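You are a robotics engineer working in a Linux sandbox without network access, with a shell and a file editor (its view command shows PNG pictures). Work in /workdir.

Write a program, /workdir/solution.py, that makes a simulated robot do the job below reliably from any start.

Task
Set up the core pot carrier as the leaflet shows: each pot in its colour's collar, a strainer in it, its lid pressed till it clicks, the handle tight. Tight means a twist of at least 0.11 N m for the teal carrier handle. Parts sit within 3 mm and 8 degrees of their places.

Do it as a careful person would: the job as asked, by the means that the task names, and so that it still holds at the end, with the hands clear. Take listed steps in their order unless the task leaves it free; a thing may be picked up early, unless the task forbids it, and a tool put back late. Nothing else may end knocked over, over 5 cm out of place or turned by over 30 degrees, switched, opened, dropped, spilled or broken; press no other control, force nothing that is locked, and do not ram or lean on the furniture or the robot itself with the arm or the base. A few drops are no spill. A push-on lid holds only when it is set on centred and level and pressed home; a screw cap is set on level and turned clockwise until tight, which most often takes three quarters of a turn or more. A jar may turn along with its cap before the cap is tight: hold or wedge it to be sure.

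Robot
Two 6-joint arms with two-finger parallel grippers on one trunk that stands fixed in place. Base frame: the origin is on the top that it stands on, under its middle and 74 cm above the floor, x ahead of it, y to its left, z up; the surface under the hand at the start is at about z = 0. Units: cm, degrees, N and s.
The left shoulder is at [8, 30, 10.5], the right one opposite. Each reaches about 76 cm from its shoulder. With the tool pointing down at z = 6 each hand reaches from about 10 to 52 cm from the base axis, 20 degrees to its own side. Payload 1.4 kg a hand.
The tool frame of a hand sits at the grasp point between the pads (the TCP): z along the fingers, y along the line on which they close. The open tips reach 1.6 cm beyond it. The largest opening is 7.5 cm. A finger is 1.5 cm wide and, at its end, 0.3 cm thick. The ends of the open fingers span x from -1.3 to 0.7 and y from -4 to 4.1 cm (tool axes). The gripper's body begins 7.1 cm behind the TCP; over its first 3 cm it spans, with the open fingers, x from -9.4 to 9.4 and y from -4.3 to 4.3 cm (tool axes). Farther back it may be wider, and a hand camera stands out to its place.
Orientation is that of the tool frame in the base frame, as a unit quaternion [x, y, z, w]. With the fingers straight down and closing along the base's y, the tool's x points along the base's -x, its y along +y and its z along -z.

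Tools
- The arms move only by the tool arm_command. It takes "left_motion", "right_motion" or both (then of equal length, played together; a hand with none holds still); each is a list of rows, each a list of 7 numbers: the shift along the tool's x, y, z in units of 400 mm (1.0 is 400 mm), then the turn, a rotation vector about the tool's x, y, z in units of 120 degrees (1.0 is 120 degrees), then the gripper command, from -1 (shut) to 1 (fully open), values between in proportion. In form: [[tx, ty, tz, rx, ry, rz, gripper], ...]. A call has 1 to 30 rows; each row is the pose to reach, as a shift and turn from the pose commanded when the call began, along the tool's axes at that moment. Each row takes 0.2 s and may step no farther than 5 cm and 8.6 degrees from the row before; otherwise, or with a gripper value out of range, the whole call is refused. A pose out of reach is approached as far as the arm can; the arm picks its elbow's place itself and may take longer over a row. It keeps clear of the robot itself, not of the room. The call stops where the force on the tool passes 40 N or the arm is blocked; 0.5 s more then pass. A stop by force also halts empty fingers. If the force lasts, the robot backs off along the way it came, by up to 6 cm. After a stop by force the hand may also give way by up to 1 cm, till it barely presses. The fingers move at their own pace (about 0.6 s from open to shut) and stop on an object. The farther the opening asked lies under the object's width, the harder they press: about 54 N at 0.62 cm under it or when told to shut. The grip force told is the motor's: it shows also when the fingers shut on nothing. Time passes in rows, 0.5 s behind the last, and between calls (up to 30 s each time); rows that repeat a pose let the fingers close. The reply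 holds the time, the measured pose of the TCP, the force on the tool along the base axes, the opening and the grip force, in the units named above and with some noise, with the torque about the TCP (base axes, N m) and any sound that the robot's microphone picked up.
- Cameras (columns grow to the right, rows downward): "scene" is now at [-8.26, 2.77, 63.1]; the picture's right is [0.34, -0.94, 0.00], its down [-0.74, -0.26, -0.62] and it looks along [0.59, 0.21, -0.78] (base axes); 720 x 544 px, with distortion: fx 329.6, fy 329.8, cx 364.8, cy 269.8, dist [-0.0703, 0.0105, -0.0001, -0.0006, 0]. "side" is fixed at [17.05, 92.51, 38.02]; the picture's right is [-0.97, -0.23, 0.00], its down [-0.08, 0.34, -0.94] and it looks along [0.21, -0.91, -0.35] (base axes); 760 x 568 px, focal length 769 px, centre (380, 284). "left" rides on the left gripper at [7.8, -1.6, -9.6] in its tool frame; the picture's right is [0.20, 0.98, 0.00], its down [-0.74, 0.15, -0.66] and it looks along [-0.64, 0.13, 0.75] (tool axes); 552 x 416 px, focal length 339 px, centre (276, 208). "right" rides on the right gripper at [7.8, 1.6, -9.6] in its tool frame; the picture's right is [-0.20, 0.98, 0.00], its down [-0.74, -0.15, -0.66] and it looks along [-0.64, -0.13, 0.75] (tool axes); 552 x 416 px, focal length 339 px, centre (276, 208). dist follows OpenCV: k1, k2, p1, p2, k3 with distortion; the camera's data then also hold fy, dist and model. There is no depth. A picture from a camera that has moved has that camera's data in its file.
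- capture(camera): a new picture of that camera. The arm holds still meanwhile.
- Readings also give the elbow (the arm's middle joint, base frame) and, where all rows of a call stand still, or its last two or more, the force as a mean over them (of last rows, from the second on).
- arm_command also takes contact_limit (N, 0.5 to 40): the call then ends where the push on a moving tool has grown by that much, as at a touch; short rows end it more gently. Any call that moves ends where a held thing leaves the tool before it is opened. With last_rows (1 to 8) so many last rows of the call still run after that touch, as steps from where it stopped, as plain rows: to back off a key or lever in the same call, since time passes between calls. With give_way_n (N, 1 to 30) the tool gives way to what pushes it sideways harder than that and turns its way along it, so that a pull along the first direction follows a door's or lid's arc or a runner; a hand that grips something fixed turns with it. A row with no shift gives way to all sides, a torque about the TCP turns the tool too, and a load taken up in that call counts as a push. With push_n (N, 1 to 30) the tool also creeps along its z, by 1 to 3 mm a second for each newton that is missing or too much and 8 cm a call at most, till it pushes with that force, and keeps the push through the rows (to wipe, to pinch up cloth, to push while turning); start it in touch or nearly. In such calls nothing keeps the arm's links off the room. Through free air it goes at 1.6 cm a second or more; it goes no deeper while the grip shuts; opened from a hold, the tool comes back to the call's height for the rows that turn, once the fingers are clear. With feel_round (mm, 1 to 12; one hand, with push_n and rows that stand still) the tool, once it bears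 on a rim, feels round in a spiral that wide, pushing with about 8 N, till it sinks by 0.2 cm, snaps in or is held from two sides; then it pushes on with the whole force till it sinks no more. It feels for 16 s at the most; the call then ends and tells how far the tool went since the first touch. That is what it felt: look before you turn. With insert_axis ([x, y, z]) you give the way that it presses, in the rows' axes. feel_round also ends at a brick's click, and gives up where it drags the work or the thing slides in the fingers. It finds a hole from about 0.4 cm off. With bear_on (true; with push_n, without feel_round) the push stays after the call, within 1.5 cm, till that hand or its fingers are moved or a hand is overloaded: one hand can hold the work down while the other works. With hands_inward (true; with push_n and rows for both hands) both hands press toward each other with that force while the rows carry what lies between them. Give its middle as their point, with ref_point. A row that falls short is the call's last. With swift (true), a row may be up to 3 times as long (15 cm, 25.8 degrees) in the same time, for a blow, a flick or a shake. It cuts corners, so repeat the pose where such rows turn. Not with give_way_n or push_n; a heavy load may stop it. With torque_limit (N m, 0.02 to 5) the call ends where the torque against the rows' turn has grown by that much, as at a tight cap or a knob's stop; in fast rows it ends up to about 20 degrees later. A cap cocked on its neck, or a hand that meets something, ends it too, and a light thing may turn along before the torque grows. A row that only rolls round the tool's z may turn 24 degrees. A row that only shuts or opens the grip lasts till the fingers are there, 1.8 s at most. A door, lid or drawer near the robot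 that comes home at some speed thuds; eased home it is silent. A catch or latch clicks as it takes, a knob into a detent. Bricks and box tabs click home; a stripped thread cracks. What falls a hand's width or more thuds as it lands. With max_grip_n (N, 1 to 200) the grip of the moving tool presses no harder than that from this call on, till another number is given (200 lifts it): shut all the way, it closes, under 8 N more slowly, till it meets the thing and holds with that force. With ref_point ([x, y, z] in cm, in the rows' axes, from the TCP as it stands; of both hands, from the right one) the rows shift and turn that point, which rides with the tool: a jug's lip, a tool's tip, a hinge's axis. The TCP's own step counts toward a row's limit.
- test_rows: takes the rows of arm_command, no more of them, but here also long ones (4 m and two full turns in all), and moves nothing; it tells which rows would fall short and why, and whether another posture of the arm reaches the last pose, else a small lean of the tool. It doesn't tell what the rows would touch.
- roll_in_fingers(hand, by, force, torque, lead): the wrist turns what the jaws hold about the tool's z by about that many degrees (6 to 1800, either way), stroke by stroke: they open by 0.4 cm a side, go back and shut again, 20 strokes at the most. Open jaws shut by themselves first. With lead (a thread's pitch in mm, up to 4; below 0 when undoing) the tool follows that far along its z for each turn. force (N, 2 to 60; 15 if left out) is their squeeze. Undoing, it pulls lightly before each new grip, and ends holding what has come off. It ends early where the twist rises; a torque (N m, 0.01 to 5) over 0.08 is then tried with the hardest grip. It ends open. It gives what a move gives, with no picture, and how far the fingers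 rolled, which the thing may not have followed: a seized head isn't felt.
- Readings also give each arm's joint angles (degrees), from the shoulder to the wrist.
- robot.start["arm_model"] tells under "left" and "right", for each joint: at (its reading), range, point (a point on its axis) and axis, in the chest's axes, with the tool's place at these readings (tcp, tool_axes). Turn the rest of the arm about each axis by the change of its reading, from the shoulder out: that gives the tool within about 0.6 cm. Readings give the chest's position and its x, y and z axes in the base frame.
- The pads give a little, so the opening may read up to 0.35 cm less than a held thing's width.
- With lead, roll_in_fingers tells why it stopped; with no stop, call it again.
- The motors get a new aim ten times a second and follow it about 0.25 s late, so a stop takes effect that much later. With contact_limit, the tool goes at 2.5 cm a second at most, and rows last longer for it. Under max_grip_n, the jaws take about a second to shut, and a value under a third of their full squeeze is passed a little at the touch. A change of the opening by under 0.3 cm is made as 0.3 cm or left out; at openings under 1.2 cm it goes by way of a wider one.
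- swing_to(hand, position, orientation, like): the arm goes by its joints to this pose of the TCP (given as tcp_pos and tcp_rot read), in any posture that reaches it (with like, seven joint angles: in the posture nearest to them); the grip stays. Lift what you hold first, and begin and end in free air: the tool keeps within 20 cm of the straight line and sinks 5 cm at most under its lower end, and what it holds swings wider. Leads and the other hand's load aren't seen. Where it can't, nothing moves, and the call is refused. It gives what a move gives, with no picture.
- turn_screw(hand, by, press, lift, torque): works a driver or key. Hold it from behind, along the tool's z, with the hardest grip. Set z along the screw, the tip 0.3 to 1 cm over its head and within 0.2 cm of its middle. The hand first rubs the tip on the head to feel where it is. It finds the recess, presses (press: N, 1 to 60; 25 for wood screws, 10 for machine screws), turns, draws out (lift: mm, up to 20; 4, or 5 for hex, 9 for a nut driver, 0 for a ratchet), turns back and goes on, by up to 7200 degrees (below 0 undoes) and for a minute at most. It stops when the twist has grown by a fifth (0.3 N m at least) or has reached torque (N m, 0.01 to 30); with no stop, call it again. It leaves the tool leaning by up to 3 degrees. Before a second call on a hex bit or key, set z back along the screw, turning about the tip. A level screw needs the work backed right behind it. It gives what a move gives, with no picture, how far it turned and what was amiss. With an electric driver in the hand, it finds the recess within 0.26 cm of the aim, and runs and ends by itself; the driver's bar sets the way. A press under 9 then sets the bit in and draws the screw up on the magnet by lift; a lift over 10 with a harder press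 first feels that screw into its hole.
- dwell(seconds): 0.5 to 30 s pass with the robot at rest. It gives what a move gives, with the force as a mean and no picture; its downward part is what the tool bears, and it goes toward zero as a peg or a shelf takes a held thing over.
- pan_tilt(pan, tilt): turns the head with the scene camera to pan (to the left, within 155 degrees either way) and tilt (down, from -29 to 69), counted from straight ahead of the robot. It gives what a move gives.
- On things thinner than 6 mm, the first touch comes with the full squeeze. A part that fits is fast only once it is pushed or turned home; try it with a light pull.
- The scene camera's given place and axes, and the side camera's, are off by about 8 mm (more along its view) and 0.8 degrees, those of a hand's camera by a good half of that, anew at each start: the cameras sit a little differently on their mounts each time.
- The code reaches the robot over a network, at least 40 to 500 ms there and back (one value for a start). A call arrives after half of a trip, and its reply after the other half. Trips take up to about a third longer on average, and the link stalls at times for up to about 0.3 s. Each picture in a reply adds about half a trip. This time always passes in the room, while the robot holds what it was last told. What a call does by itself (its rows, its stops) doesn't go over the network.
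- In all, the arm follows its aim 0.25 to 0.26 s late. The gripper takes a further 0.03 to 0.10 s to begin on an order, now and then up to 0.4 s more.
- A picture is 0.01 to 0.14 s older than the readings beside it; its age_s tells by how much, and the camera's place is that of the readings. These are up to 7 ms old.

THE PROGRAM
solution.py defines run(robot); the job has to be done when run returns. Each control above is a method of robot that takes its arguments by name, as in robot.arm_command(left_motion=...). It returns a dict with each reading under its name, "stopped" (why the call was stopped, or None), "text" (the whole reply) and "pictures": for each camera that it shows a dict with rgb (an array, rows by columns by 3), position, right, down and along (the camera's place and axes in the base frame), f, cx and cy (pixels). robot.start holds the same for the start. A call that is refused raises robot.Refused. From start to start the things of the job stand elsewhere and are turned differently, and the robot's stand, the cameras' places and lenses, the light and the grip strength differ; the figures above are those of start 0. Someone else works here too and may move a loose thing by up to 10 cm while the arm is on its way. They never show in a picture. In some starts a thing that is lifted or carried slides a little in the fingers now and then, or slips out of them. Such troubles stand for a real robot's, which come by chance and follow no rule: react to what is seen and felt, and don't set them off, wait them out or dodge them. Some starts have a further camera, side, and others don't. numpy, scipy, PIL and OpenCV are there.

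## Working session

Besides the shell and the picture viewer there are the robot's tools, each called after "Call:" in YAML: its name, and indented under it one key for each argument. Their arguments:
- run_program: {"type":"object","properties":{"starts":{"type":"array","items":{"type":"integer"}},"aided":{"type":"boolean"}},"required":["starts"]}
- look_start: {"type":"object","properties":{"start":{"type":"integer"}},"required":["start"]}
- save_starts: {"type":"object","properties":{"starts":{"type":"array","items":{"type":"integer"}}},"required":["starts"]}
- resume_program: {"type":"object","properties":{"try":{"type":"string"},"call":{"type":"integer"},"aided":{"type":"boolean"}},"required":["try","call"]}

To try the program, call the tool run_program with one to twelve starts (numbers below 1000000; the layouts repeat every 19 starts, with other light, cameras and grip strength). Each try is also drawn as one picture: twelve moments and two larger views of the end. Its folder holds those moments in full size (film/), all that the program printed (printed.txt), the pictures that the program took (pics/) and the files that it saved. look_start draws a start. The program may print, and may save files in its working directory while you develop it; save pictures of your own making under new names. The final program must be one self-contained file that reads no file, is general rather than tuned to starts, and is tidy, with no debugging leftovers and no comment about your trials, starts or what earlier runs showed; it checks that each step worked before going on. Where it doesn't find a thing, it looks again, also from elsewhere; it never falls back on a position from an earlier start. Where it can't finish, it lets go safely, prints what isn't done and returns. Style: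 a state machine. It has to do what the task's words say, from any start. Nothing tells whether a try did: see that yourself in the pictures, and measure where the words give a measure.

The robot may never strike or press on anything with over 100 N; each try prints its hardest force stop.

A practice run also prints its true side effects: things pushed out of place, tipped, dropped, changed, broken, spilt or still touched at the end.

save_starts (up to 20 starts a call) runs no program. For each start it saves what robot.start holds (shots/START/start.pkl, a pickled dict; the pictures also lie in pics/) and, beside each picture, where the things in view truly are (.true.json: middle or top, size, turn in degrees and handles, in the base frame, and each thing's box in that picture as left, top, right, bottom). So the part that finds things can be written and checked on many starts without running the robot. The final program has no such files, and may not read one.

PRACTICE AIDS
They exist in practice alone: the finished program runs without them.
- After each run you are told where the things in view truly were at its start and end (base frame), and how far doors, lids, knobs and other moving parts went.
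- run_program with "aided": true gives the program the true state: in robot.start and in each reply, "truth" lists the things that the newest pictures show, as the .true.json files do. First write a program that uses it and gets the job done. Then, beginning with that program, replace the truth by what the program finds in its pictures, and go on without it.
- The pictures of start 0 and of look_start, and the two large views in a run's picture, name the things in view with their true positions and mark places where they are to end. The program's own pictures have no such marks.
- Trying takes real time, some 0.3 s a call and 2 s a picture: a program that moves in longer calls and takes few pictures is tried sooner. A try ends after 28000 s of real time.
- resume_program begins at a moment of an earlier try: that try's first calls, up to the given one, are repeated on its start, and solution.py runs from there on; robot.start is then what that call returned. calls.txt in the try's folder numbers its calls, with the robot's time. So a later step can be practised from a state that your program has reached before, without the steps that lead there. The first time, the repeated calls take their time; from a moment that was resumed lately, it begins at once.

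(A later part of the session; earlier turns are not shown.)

```bash
cd /workdir && wc -l src/*.py && cat src/b_vision.py
```

```text
   189 src/a_geometry.py
   432 src/b_vision.py
    72 src/c_belief.py
   239 src/d_arm.py
   389 src/e_bench.py
   316 src/f_plan.py
   594 src/g_job.py
  2231 total
# ---------------------------------------------------------------------------------------------- seeing

TABLE_TINT = np.array([0.195, 0.055])  # log of green over red and of green over blue
FINGER = np.array([(0.65, 0, 1.6), (-0.65, 0, 1.6), (0.65, 0.3, 1.6), (-0.65, 0.3, 1.6), (0.7, 0.8, 0), (-2.0, 0, 0),
                   (0.8, 2.2, -2.5), (-4.4, 0, -2.0), (0.9, 3.4, -4.8), (0.9, 0, -4.8), (-9.4, 0, -4.6)])


class Balance:
    """Keeps a camera's colour gains, taken from the table top whenever enough of it is in view."""

    def __init__(self):
        self.gains = np.ones(3, np.float32)

    def __call__(self, rgb):
        pixels = cv2.GaussianBlur(rgb, (0, 0), 1.5)[::3, ::3].reshape(-1, 3) + 1
        tint = np.log(pixels[:, 1:2] / pixels[:, ::2])
        table = (abs(tint.mean(1) - 0.14) < 0.06) & (abs(tint[:, 0] - tint[:, 1] - 0.14) < 0.28) & (pixels[:, 1] > 90)
        if table.mean() > 0.04:
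            middle = np.median(tint[table], 0)
            for _ in range(4):
                near = table & (np.linalg.norm(tint - middle, axis=1) < 0.05)
                middle = tint[near].mean(0) if near.any() else middle
            if near.mean() > 0.03:
                cast = middle - TABLE_TINT
                self.gains = np.float32(np.exp([cast[0], 0, cast[1]]) * 180 / np.percentile(pixels[near, 1], 80))
        return rgb * self.gains


class View:
    """A picture with the believed pose of its camera."""

    def __init__(self, picture, camera):
        self.camera, self.pose = camera, camera.pose()
        self.focal = np.array([picture["f"], picture.get("fy", picture["f"])])
        self.centre = np.array([picture["cx"], picture["cy"]]) - 0.5
        self.lens = np.array(picture.get("dist", np.zeros(5)), float)
        rgb = camera.balance(np.asarray(picture["rgb"], np.float32))
        self.rgb = cv2.GaussianBlur(rgb, (0, 0), 0.7)
        self.hsv = cv2.split(cv2.cvtColor(cv2.GaussianBlur(rgb, (0, 0), 1.0) / 255, cv2.COLOR_RGB2HSV))
        self.clear = np.ones(rgb.shape[:2], np.float32)
        self.maps = {}

    def project(self, points):
        q = (np.asarray(points) - self.pose.p) @ self.pose.R
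        xy = np.clip(q[..., :2] / np.maximum(q[..., 2:], 0.1), -50, 50)
        r2 = np.minimum(np.sum(xy * xy, -1, keepdims=True), 3)
        return xy * (1 + r2 * (self.lens[0] + r2 * self.lens[1])) * self.focal + self.centre

    def rays(self, pixels):
        xy = seen = (np.asarray(pixels, float) - self.centre) / self.focal
        for _ in range(8):
            r2 = np.sum(xy * xy, -1, keepdims=True)
            xy = seen / (1 + r2 * (self.lens[0] + r2 * self.lens[1]))
        return unit(np.concatenate([xy, np.ones_like(xy[..., :1])], -1)) @ self.pose.R.T

    def on_level(self, pixels, z):
        """Where the rays through the pixels meet the level z."""
        rays = self.rays(pixels)
        return self.pose.p + rays * (z - self.pose.p[2]) / np.minimum(rays[..., 2:], -1e-3)

    def blind(self, points, margin=3):
        """Marks what the hull of the points covers as not to be trusted."""
        depth = (points - self.pose.p) @ self.pose.axis - 1.0
        front, back = points[depth > 0], points[depth <= 0, None]
        if len(front):
            share = depth[depth > 0] / (depth[depth > 0] - depth[depth <= 0, None])
            points = np.vstack([front, *(front + share[..., None] * (back - front))])
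            hull = cv2.convexHull(np.round(self.project(points)).astype(np.int32))
            cv2.fillConvexPoly(self.clear, hull, 0)
            cv2.polylines(self.clear, [hull], True, 0, 2 * margin)

    @staticmethod
    def sample(image, pixels):
        flat = np.float32(pixels).reshape(-1, 2)
        grid = np.resize(flat, (len(flat) // 512 + 1, 512, 2))
        values = cv2.remap(image, grid, None, cv2.INTER_LINEAR, borderMode=cv2.BORDER_CONSTANT)
        return values.reshape((-1,) + image.shape[2:])[:len(flat)].reshape(np.shape(pixels)[:-1] + image.shape[2:])

    def like(self, stuff):
        """For each pixel, from 0 to 1, how much it looks like the stuff."""
        if stuff not in self.maps:
            hue, sat, val = self.hsv

            def tone(middle, inner, outer):
                return ramp(abs(wrap(hue - middle)), outer, inner)

            if stuff in HUES:
                width = dict(red=9, orange=8, yellow=9, teal=10, blue=12).get(stuff, 18)
                found = tone(HUES[stuff], width, width + 7) * ramp(sat, 0.28, 0.42) * ramp(sat * val, 0.03, 0.06)
            elif stuff.startswith("faint "):
                found = tone(HUES[stuff[6:]], 10, 18) * ramp(sat, 0.10, 0.30) * ramp(sat * val, 0.03, 0.06)
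            elif stuff == "lid":
                found = tone(205, 14, 24) * ramp(sat, 0.09, 0.15) * ramp(sat, 0.55, 0.42) * ramp(val, 0.17, 0.26)
            elif stuff == "strainer":
                found = ramp(sat, 0.16, 0.10) * ramp(val, 0.26, 0.38)
            elif stuff == "disc":
                found = ramp(sat, 0.13, 0.07) * ramp(val, 0.3, 0.45)
            elif stuff == "table":
                found = tone(158, 22, 35) * ramp(sat, 0.07, 0.12) * ramp(sat, 0.42, 0.32) * ramp(val, 0.22, 0.32)
            elif stuff == "tray":
                found = ramp(sat * val, 0.09, 0.05) * ramp(val, 0.40, 0.32)
            elif stuff == "paper":
                found = tone(45, 25, 45) * ramp(sat, 0.015, 0.04) * ramp(sat, 0.3, 0.22) * ramp(val, 0.3, 0.45)
            elif stuff == "cloth":
                found = tone(335, 14, 22) * ramp(sat, 0.14, 0.22) * ramp(sat, 0.7, 0.6)
            else:
                found = np.maximum(self.like("table"), self.like("tray"))
            self.maps[stuff] = np.float32(found)
        return self.maps[stuff]


class Drum:
    """A cylinder along the z of its frame; with a bore it is open at the top, or at the bottom if it is a lid."""

    def __init__(self, stuff, radius, low, high, bore=0.0, middle=(0, 0), through=False, weight=1.0):
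        self.stuff, self.radius, self.low, self.high, self.bore = stuff, radius, low, high, bore
        self.middle, self.through, self.weight = np.array([middle[0], middle[1], 0.0]), through, weight

    def distance(self, points):
        out = span(points, self.middle) - self.radius
        up = np.maximum(points[..., 2] - self.high, self.low - points[..., 2])
        return np.hypot(np.maximum(out, 0), np.maximum(up, 0)) + np.minimum(np.maximum(out, up), 0)

    def hides(self, points, eye):
        """Which points it covers as seen from eye, all in its own frame."""
        start, way = points - self.middle, eye - points
        a = np.sum(way[:, :2] ** 2, 1) + 1e-9
        b = np.sum(start[:, :2] * way[:, :2], 1)
        square = b * b - a * (np.sum(start[:, :2] ** 2, 1) - self.radius ** 2)
        root, rise = np.sqrt(np.maximum(square, 0)), np.where(abs(way[:, 2]) < 1e-6, 1e-6, way[:, 2])
        ends = (np.array([[self.low], [self.high]]) - start[:, 2]) / rise
        enter = np.maximum(np.maximum((-b - root) / a, ends.min(0)), 0.002)
        return (square > 0) & (enter < np.minimum(np.minimum((-b + root) / a, ends.max(0)), 1))

    def edges(self, eye):
        """Points on its visible edges, their tangents, the ways out of it, and which are creases."""
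        ring = heading(np.arange(0, 360, 7.5 if self.radius < 5 else 4))
        along = np.cross(UP, ring)
        sight = eye - self.middle
        near_z, far_z = (self.high, self.low) if sight[2] > (self.low + self.high) / 2 else (self.low, self.high)
        capped = not self.low < sight[2] < self.high
        facing = (ring @ sight - self.radius) / np.linalg.norm(sight - UP * near_z)
        end = UP * np.sign(near_z - far_z)
        parts = [(ring * self.radius + UP * far_z, along, ring - end, facing > 0.04, False),
                 (ring * self.radius + UP * near_z, along, ring + end, (facing < -0.04) & capped, False),
                 (ring * self.radius + UP * near_z, along, ring - end, (facing > 0.2) & capped, True),
                 (ring * self.radius + UP * near_z, along, ring + end, (facing > 0.04) & (not capped), False)]
        if self.bore and capped and near_z == (self.low if self.stuff == "lid" else self.high):
            parts.append((ring * self.bore + UP * near_z, along, -ring, facing > 0.25, not self.through))
            if self.through:
                parts.append((ring * self.bore + UP * far_z, along, -ring, facing < -0.3, False))
            else:
                parts.append((ring * self.bore + UP * near_z, along, -ring, facing <= 0.25, True))
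        away = np.hypot(sight[0], sight[1])
        if away > 1.2 * self.radius and self.high - self.low > 1:
            levels = np.arange(self.low + 0.2, self.high - 0.1, 0.2)[:, None] * UP
            for sign in (-1, 1):
                out = np.tile(heading(bearing(sight) + sign * np.degrees(np.arccos(self.radius / away))), (len(levels), 1))
                parts.append((out * self.radius + levels, out * 0 + UP, out, np.ones(len(out), bool), False))
        points, tangents, outs = (np.vstack([part[k][part[3]] for part in parts]) for k in range(3))
        return points + self.middle, tangents, outs, np.concatenate([np.full(part[3].sum(), part[4]) for part in parts])


class Tips:
    """The outline of both fingertips at an opening, as the hand's own camera sees it."""

    stuff, weight = "tray", 1.0
    CORNERS = np.array([(0.48, 0.63, 0), (0.54, 0.275, 1.6), (0.54, 0, 1.6), (-0.59, 0, 1.6), (-2.08, 0.02, 0),
                        (-3.5, 0.14, -1.5)])
    SIDES = ((10, (0, 1, 0)), (3, (1, 0, 1)), (5, (0, -1, 0)), (10, (0, -1, 0)), (10, (0, -1, 0)))

    def __init__(self, opening):
        self.opening = opening

    def edges(self, eye):
        rows = []
        for mirror in ((1, 1, 1), (1, -1, 1)):
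            corners = (self.CORNERS + (0, self.opening / 2, 0)) * mirror
            for first, second, (count, out) in zip(corners, corners[1:], self.SIDES):
                for share in (np.arange(count) + 0.5) / count:
                    rows.append((first + share * (second - first), unit(second - first), np.multiply(out, mirror)))
        return (*np.array(rows).transpose(1, 0, 2), np.zeros(len(rows), bool))


class Fit:
    """A pose found in a picture, what the picture tells about it, and how much of the outline bore it out."""

    def __init__(self, pose, information, hits, count):
        self.pose, self.information, self.hits, self.count = pose, information, hits, count
        self.support, self.merit, self.surprise = hits / max(count, 1), hits - 0.6 * (count - hits), 0.0


def visible_edges(view, drums, pose, screens):
    """The edge samples of drums at pose that neither they nor the screens (drum, pose) hide."""
    eye, rows = pose.inverse()(view.pose.p), []
    for drum in drums:
        points, tangents, outs, crease = drum.edges(eye)
        keep = np.ones(len(points), bool)
        for other in drums:
            if other is not drum and not other.through:
                keep &= ~other.hides(points + 0.03 * outs, eye)
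            if other is not drum and other.stuff == drum.stuff:  # no edge shows against its own colour
                keep &= ~crease & ~other.hides(points + 0.08 * outs, 2 * points - eye)
        rows.append((points[keep], tangents[keep], outs[keep], crease[keep],
                     np.full(keep.sum(), drum.stuff, object), np.full(keep.sum(), drum.weight)))
    points, tangents, outs, crease, stuff, weight = (np.concatenate(column) for column in zip(*rows))
    world = pose(points)
    pixels = view.project(world)
    along = unit(view.project(world + 0.01 * tangents @ pose.R.T) - pixels)
    normals = np.stack([-along[:, 1], along[:, 0]], 1)
    normals *= np.sign(np.sum(normals * (view.project(world + 0.01 * outs @ pose.R.T) - pixels), 1))[:, None]
    keep = np.minimum(view.sample(view.clear, pixels + 3 * normals), view.sample(view.clear, pixels - 3 * normals)) > 0.99
    for drum, place in screens:
        keep &= ~drum.hides(place.inverse()(world), place.inverse()(view.pose.p))
    return points[keep], pixels[keep], normals[keep], crease[keep], stuff[keep], weight[keep]


def search_edges(view, pixels, normals, crease, stuff, reach):
    """Looks along each normal for its edge; gives the offsets in pixels and how sure each is."""
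    steps = np.arange(-reach - 3, reach + 3.01, 0.5)
    lines = pixels[:, None] + steps[:, None] * normals[:, None]
    colour, likeness = view.sample(view.rgb, lines), np.zeros(lines.shape[:2], np.float32)
    for name in set(stuff):
        likeness[stuff == name] = view.sample(view.like(name), lines[stuff == name])
    change = (colour[:, 4:-8] + colour[:, 5:-7] - colour[:, 7:-5] - colour[:, 8:-4]) / 2
    inside = np.maximum(likeness[:, 1:-11], likeness[:, 3:-9])
    outside = np.minimum(likeness[:, 11:-1], likeness[:, 12:])
    strength = np.where(crease[:, None], np.maximum(change.sum(2), 0) * 0.58, np.linalg.norm(change, axis=2))
    plain = crease | (stuff == "strainer")
    merit = strength * (0.1 + inside * np.where(plain[:, None], 1.0, 1.0 - 0.8 * outside))
    steps = steps[6:-6]
    merit *= np.exp(-0.5 * (steps / reach) ** 2) * (view.sample(view.clear, lines[:, 6:-6]) > 0.99)
    merit[:, 1:-1] *= (strength[:, 1:-1] >= strength[:, :-2]) & (strength[:, 1:-1] > strength[:, 2:])
    best, row = merit[:, 1:-1].argmax(1) + 1, np.arange(len(pixels))
    before, peak, after = strength[row, best - 1], strength[row, best], strength[row, best + 1]
    offset = steps[best] + np.clip(0.25 * (before - after) / np.minimum(before - 2 * peak + after, -1e-6), -0.5, 0.5)
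    return offset, ramp(merit[row, best], 2.0, 9.0)


def pose_slopes(view, world, pivot):
    """How the pixels of points move with a step of the frame at pivot that carries them."""
    pixels = view.project(world)
    by_shift = np.stack([(view.project(world + 1e-3 * e) - pixels) / 1e-3 for e in np.eye(3)], -1)
    return np.concatenate([by_shift, np.cross((world - pivot)[:, None], by_shift)], -1)


def spread(shift, tilt, pivot=(0, 0, 0)):
    """A covariance for steps of a pose that tilts about a pivot, which is given from its origin."""
    lever = np.block([[np.eye(3), skew(pivot)], [np.zeros((3, 3)), np.eye(3)]])
    return lever @ np.diag(np.r_[np.broadcast_to(shift, 3), np.radians(np.broadcast_to(tilt, 3))] ** 2) @ lever.T


def fit_outline(view, drums, prior, doubt, screens=(), reaches=(7, 5, 3, 2.5, 2), start=None):
    """Moves the drums from prior (doubt is its covariance) till their edges lie on the picture's."""
    pose, stiffness = start or prior, np.linalg.inv(doubt)
    for reach in reaches:
        points, pixels, normals, crease, stuff, weight = visible_edges(view, drums, pose, screens)
        if len(points) < 12:
            return Fit(pose, np.zeros((6, 6)), 0, len(points))
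        offset, sure = search_edges(view, pixels, normals, crease, stuff, reach)
        targets, width = pixels + offset[:, None] * normals, max(0.7, 0.3 * reach)
        for _ in range(4):
            world = pose(points)
            miss = np.sum((targets - view.project(world)) * normals, 1)
            slopes = np.einsum("ni,nij->nj", normals, pose_slopes(view, world, pose.p))
            weights = weight * sure / (1 + (miss / width) ** 2) ** 2 / max(1.0, width) ** 2
            information = slopes.T @ (slopes * weights[:, None])
            pull = slopes.T @ (weights * miss) - stiffness @ pose.step_from(prior)
            pose = pose.moved(np.linalg.solve(information + stiffness, pull))
    return Fit(pose, information, float(np.sum(sure * (abs(miss) < 1.2))), len(points))


def template_score(view, places, samples, stuff):
    """Mean likeness of the samples (toward the camera, across, up) round each place, and the share in view."""
    toward = heading(bearing(view.pose.p - places))
    frames = np.stack([toward, np.cross(UP, toward), toward * 0 + UP], 1)
    pixels = view.project(places[:, None] + np.asarray(samples, float) @ frames)
    clear = view.sample(view.clear, pixels)
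    return (view.sample(view.like(stuff), pixels) * clear).sum(1) / np.maximum(clear.sum(1), 1), clear.mean(1)


def arc(radius, z, first=0, last=330, step=30):
    return heading(np.arange(first, last + 1, step)) * radius + UP * z


def collar_offset(colour):
    return heading(-60.0 * COLOURS.index(colour)) * COLLAR_CIRCLE


def part_drums(kind, colour=None):
    if kind == "handle":
        return [Drum("teal", *piece) for piece in HANDLE]
    radius, height, bore = SHAPES[kind]
    return [Drum(colour or kind, radius, 0, height, bore)]


def carrier_drums(filled):
    """The disc and its collars; filled tells for each colour the kinds that are in place."""
    drums = [Drum("disc", DISC_RADIUS, DISC_TOP - 0.01, DISC_TOP, through=True, weight=0.4)]
    return drums + [Drum(colour, COLLAR_OUTER, DISC_TOP, COLLAR_TOP, 0 if filled[colour] else COLLAR_INNER,
                         collar_offset(colour), not filled[colour]) for colour in COLOURS]


def search_disc(view, filled, around, extent):
    """Finds the ring of colours near a place. Gives its rough pose, its score and the collars' places."""
    step, maps = 0.3, []
    grid = level_grid(around, extent + 8, step)
    for colour in COLOURS:
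        stuff = "faint " + colour if np.linalg.norm(view.pose.p - at_height(around, 0)) > 40 else colour
        tinted = cv2.dilate(view.like(stuff), np.ones((25, 25), np.uint8))
        near = view.sample(tinted, view.project(grid + heading(bearing(view.pose.p - grid)) * 1.9 + UP * 2)) > 0.5
        near |= view.sample(tinted, view.project(grid + UP * 3)) > 0.5
        if filled[colour]:
            inner = np.vstack([arc(1.9, 2.2, -90, 90), arc(2.05, 1.7, -60, 60), arc(1.6, 2.7, -60, 60)])
            outer = np.vstack([arc(2.7, DISC_TOP, -90, 90), arc(1.0, SEAT["lid"] + 1.8)[:12 * ("lid" in filled[colour])]])
            if "lid" not in filled[colour]:
                inner = np.vstack([inner, arc(1.5, POT_RIM, -90, 90)])
                outer = np.vstack([outer, arc(2.2, POT_RIM, 120, 240)])
        else:
            inner = np.vstack([arc(1.88, COLLAR_TOP), arc(2.05, 1.75, -60, 60)])
            outer = np.vstack([arc(0.5, 1.75), arc(2.7, DISC_TOP, -90, 90), arc(2.7, COLLAR_TOP, 90, 270)])
        score = np.zeros(grid.shape[:2], np.float32)
        if near.any():
            found, share = template_score(view, grid[near], inner, stuff)
            spill = template_score(view, grid[near], outer, stuff)[0]
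            score[near] = np.maximum(found - 1.5 * spill, 0) * ramp(share, 0.15, 0.7)
        maps.append(cv2.GaussianBlur(score, (0, 0), 0.7))
    wide = [cv2.GaussianBlur(cv2.dilate(m, np.ones((3, 3), np.uint8)), (0, 0), 1.0) for m in maps]
    pad, best = int(7 / step), (-1, None)
    for yaw in np.arange(0.0, 360, 3):
        shifts = [np.round((about(2, yaw) @ collar_offset(c))[:2] / step).astype(int) + pad for c in COLOURS]
        size = len(grid) - 2 * pad
        total = sum(m[i:i + size, j:j + size] for m, (i, j) in zip(wide, shifts))
        i, j = np.unravel_index(total.argmax(), total.shape)
        if total[i, j] > best[0]:
            best = (float(total[i, j]), upright(grid[i + pad, j + pad], yaw))
    collars = {}
    for colour, score in zip(COLOURS, maps):
        score = score * (span(grid, best[1](collar_offset(colour))) < 1.3)
        if score.max() > 0.3:
            top = score > 0.85 * score.max()
            collars[colour] = np.average(grid[top], 0, score[top])
    return best[1], best[0], collars


def pose_from_collars(view, collars, prior, doubt, start):
    """The disc's pose that puts its collars where they were seen."""
    pose, stiffness = start, np.linalg.inv(doubt)
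    points = np.array([collar_offset(c) for c in collars]) + 2 * UP
    targets = view.project(np.array(list(collars.values())) + 2 * UP)
    for _ in range(6):
        miss = targets - view.project(pose(points))
        slopes = pose_slopes(view, pose(points), pose.p).reshape(-1, 6)
        weights = np.repeat(1 / (9 + np.sum(miss ** 2, 1) / 4), 2)
        pull = slopes.T @ (weights * miss.ravel()) - stiffness @ pose.step_from(prior)
        pose = pose.moved(np.linalg.solve(slopes.T @ (slopes * weights[:, None]) + stiffness, pull))
    return pose


def level_grid(around, extent, step):
    ticks = np.arange(-extent, extent + step / 2, step)
    return np.stack(np.meshgrid(ticks + around[0], ticks + around[1], [0.0], indexing="ij"), -1)[:, :, 0]


def search_standing(view, kind, stuff, places):
    """The places where an upright part seems to stand, the likeliest first."""
    radius, height, _ = SHAPES[kind]
    places = places[view.sample(view.like(stuff), view.project(places + UP * 0.7 * height)) > 0.3]
    if not len(places):
        return []
    inner = np.vstack([arc(radius - 0.2, height, 0, 320, 40), arc(radius, 0.5, -60, 60), arc(radius, height - 0.4, -60, 60),
                       arc(radius / 2, height, 0, 270, 90)])
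    outer = np.vstack([arc(radius + 0.6, 0.0, -90, 90), arc(radius + 0.6, height, 90, 270),
                       arc(radius + 0.5, height / 2, 90, 270, 180)])
    found, share = template_score(view, places, inner, stuff)
    score = (found - 1.2 * template_score(view, places, outer, stuff)[0]) * ramp(share, 0.3, 0.7)
    peaks = []
    while score.max() > 0.3 and len(peaks) < 12:
        near = span(places, places[score.argmax()]) < 1.6 * radius
        top = near & (score > 0.9 * score.max())
        peaks.append(np.average(places[top], 0, score[top]))
        score[near] = 0
    return peaks


def patches(mask, least):
    """The pixels (column, row) of each connected patch, the largest first."""
    _, labels, stats, _ = cv2.connectedComponentsWithStats(np.uint8(mask))
    order = 1 + np.argsort(-stats[1:, cv2.CC_STAT_AREA])
    return [np.argwhere(labels == k)[:, ::-1] for k in order if stats[k, cv2.CC_STAT_AREA] >= least]


def table_outline(view):
    """Points round the part of the table top that is in view."""
    mask = cv2.morphologyEx(np.uint8(view.like("table") > 0.8), cv2.MORPH_OPEN, np.ones((9, 9), np.uint8))
    found = patches(mask, 2500)
    return np.float32(view.on_level(np.vstack(found)[::7], 0.0)[:, :2]) if found else np.zeros((0, 2), np.float32)


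LEAFLET_WIDTH, LEAFLET_HEIGHT, LEAFLET_LEAN = 41.5, 30.0, 28.0


def search_leaflet(view):
    """The frame of the leaflet's face, at the middle of its foot with x into it, or None."""
    def face(across, up):
        return np.array([(0, a * LEAFLET_WIDTH / 2, u) for a in across for u in up]) @ about(1, LEAFLET_LEAN).T

    row = np.linspace(-0.95, 0.95, 12)
    paper = cv2.dilate(view.like("paper"), np.ones((5, 5), np.uint8))
    groups = ((face(row, (4, 11, 18, 25, 28.5)), paper, 1.5), (face((-1.12, 1.12), (4, 11, 18, 25)), paper, -0.7),
              (face(row, (0.6, 1.5)), view.like("table"), -1.0), (face(row, (0,)) - (0.6, 0, 0), view.like("table"), 0.6),
              (face((-1.06, 1.06), (0.5, 2)), view.like("table"), 0.3), (face((-0.97, 0.97), (0.8, 2)), view.like("table"), -0.3))
    seeds = np.argwhere(cv2.blur(paper, (61, 61)) > 0.45)[::50, ::-1]
    if not len(seeds):
        return None
    seeds = view.on_level(seeds, LEAFLET_HEIGHT * 0.45)
    seeds = seeds[span(seeds, np.zeros(3)) < 95]
    if not len(seeds):
        return None
    place = np.median(seeds, 0)
    yaw = bearing(place)
    for extent, step, turns in ((18, 1.5, np.arange(-60, 61, 5)), (2, 0.33, np.arange(-5, 5.1, 1))):
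        places, scores = level_grid(place, extent, step).reshape(-1, 3), []
        for change in turns:
            scores.append(0)
            for points, image, weight in groups:
                pixels = view.project(places[:, None] + points @ about(2, yaw + change).T)
                clear = view.sample(view.clear, pixels)
                scores[-1] += weight * (view.sample(image, pixels) * clear).sum(1) / (clear.sum(1) + 1)
        k, m = np.unravel_index(np.argmax(scores), np.shape(scores))
        place, yaw = places[m], yaw + turns[k]
    return Pose(about(2, yaw) @ about(1, LEAFLET_LEAN), place) if np.max(scores) > 1.0 else None
```

```bash
cd /workdir && cat dev/replay.py && cat dev/sh.py && cat build.py && cat tmp/ed1.py | head -30
```

```text
# replays a recorded run through the present code; hooks: fn(job, view, picno)
from lib import *
import lib, glob, os
class End(BaseException): pass
def load(run):
    L=pickle.load(open(f'/workdir/runs/{run}/log.pkl','rb'))
    files=[f for f in sorted(glob.glob(f'/workdir/runs/{run}/pics/*.png'),key=lambda f:int(os.path.basename(f).split('_')[0])) if not os.path.basename(f).startswith('000')]
    k=0
    for c,kw,r in L[1:]:
        if isinstance(r,dict):
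            for cam,p in r['pictures'].items(): p['file']=files[k]; assert cam in files[k],(cam,files[k]); k+=1; p['no']=k
    return L
def rgb(p): return cv2.imread(p['file'])[...,::-1].copy()
class Robot:
    class Refused(Exception): pass
    def __init__(s,run,stop=10**9): s.L=load(run); s.start=s.L[0][2]; s.k=0; s.stop=stop
    def __getattr__(s,name):
        def f(**kw):
            s.k+=1
            if s.k>=len(s.L) or s.k>s.stop: raise End('log end')
            c,k0,r=s.L[s.k]
            if c!=name or k0.get('camera')!=kw.get('camera') or (('left_motion' in k0)!=('left_motion' in kw)): raise End('diverged at %d: %s vs %s'%(s.k,c,name))
            if isinstance(r,str): raise s.Refused(r)
            r=dict(r); r['pictures']={c:dict(p,rgb=rgb(p)) for c,p in r['pictures'].items()}; s.last=r
            return r
        return f
def replay(run,stop=10**9,own=True,patch=None):
    """own: use the run's own solution.py; gives the namespace, with SNAP[picno]=(view, poses)"""
    ns={'NOTES':'/workdir/tmp/replay.txt'}
    src=open(f'/workdir/runs/{run}/solution.py').read() if own else '\n'.join(open(f).read() for f in sorted(glob.glob('/workdir/src/[a-y]_*.py')))+open('/workdir/dev/z_debug.py').read()
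    exec(compile(src,'sol','exec'),ns)
    if patch: patch(ns)
    rb=Robot(run,stop); ns['RB']=rb; ns['run'](rb); return ns
def snapshots(run):
    """state of the belief just before the call after each picture"""
    out=[]
    def patch(ns):
        old=ns['Link'].call; look=ns['Bench'].look; cur={}
        def lk(self,camera,*a,**k):
            v=look(self,camera,*a,**k); cur.update(b=self,cam=camera,p=ns['RB'].L[ns['RB'].k][2]['pictures'][camera.name],truth=ns['RB'].last.get('truth')); return v
        def call(self,control,**kw):
            if cur:
                b=cur['b']; P=lambda q:(q.R,q.p); arm=cur['cam'].parent
                out.append(dict(pic=cur['p'],truth=cur['truth'],cam=P(cur['cam'].pose()),name=cur['cam'].name,gains=cur['cam'].balance.gains,arms=[(a.true,a.opening,a.angles) for a in b.arms],
                  things=[(t.kind,t.colour,t.berth,'held' if t.parent in b.arms else 'seated' if t.parent else 'loose',P(t.pose())) for t in b.parts+[b.disc] if t.known])); cur.clear()
            return old(self,control,**kw)
        ns['Link'].call=call; ns['Bench'].look=lk
    replay(run,patch=patch); pickle.dump(out,open(f'/workdir/runs/{run}/snap.pkl','wb')); return out
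if __name__=='__main__':
    import sys
    print(len(snapshots(sys.argv[1]))); print(open('/workdir/tmp/replay.txt').read()[-300:])
# python sh.py RUN out cols scale pic pic ... (optionally crop=x0,y0,x1,y1)
import sys,glob,cv2,numpy as np,os
run,out,cols,sc=sys.argv[1],sys.argv[2],int(sys.argv[3]),float(sys.argv[4]); crop=None; ims=[]
files=[f for f in sorted(glob.glob(f'/workdir/runs/{run}/pics/*.png'),key=lambda f:int(os.path.basename(f).split('_')[0])) if not os.path.basename(f).startswith('000')]
for a in sys.argv[5:]:
    if a.startswith('crop='): crop=list(map(int,a[5:].split(','))); continue
    im=cv2.resize(cv2.imread(files[int(a)-1]),(552,416))
    if crop: im=im[crop[1]:crop[3],crop[0]:crop[2]]
    im=cv2.resize(im,None,fx=sc,fy=sc,interpolation=cv2.INTER_CUBIC); cv2.putText(im,a,(4,16),0,0.55,(0,0,255),2); ims.append(im)
while len(ims)%cols: ims.append(ims[0]*0)
cv2.imwrite(out,np.vstack([np.hstack(ims[i:i+cols]) for i in range(0,len(ims),cols)]))
import glob,sys
parts=[open(f).read().rstrip()+'\n' for f in sorted(glob.glob('/workdir/src/[a-y]_*.py'))]
for extra in sys.argv[1:]: parts.append(open('/workdir/dev/'+extra+'.py').read())
open('/workdir/solution.py','w').write('\n\n'.join(parts))
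import re
def sub(f,a,b,n=1):
    s=open(f).read(); assert s.count(a)>=1,(f,a); assert n!=1 or s.count(a)==1,(f,a,s.count(a)); open(f,'w').write(s.replace(a,b))
V,D,B,P,J=['/workdir/src/'+x+'.py' for x in('b_vision','d_arm','e_bench','f_plan','g_job')]
```

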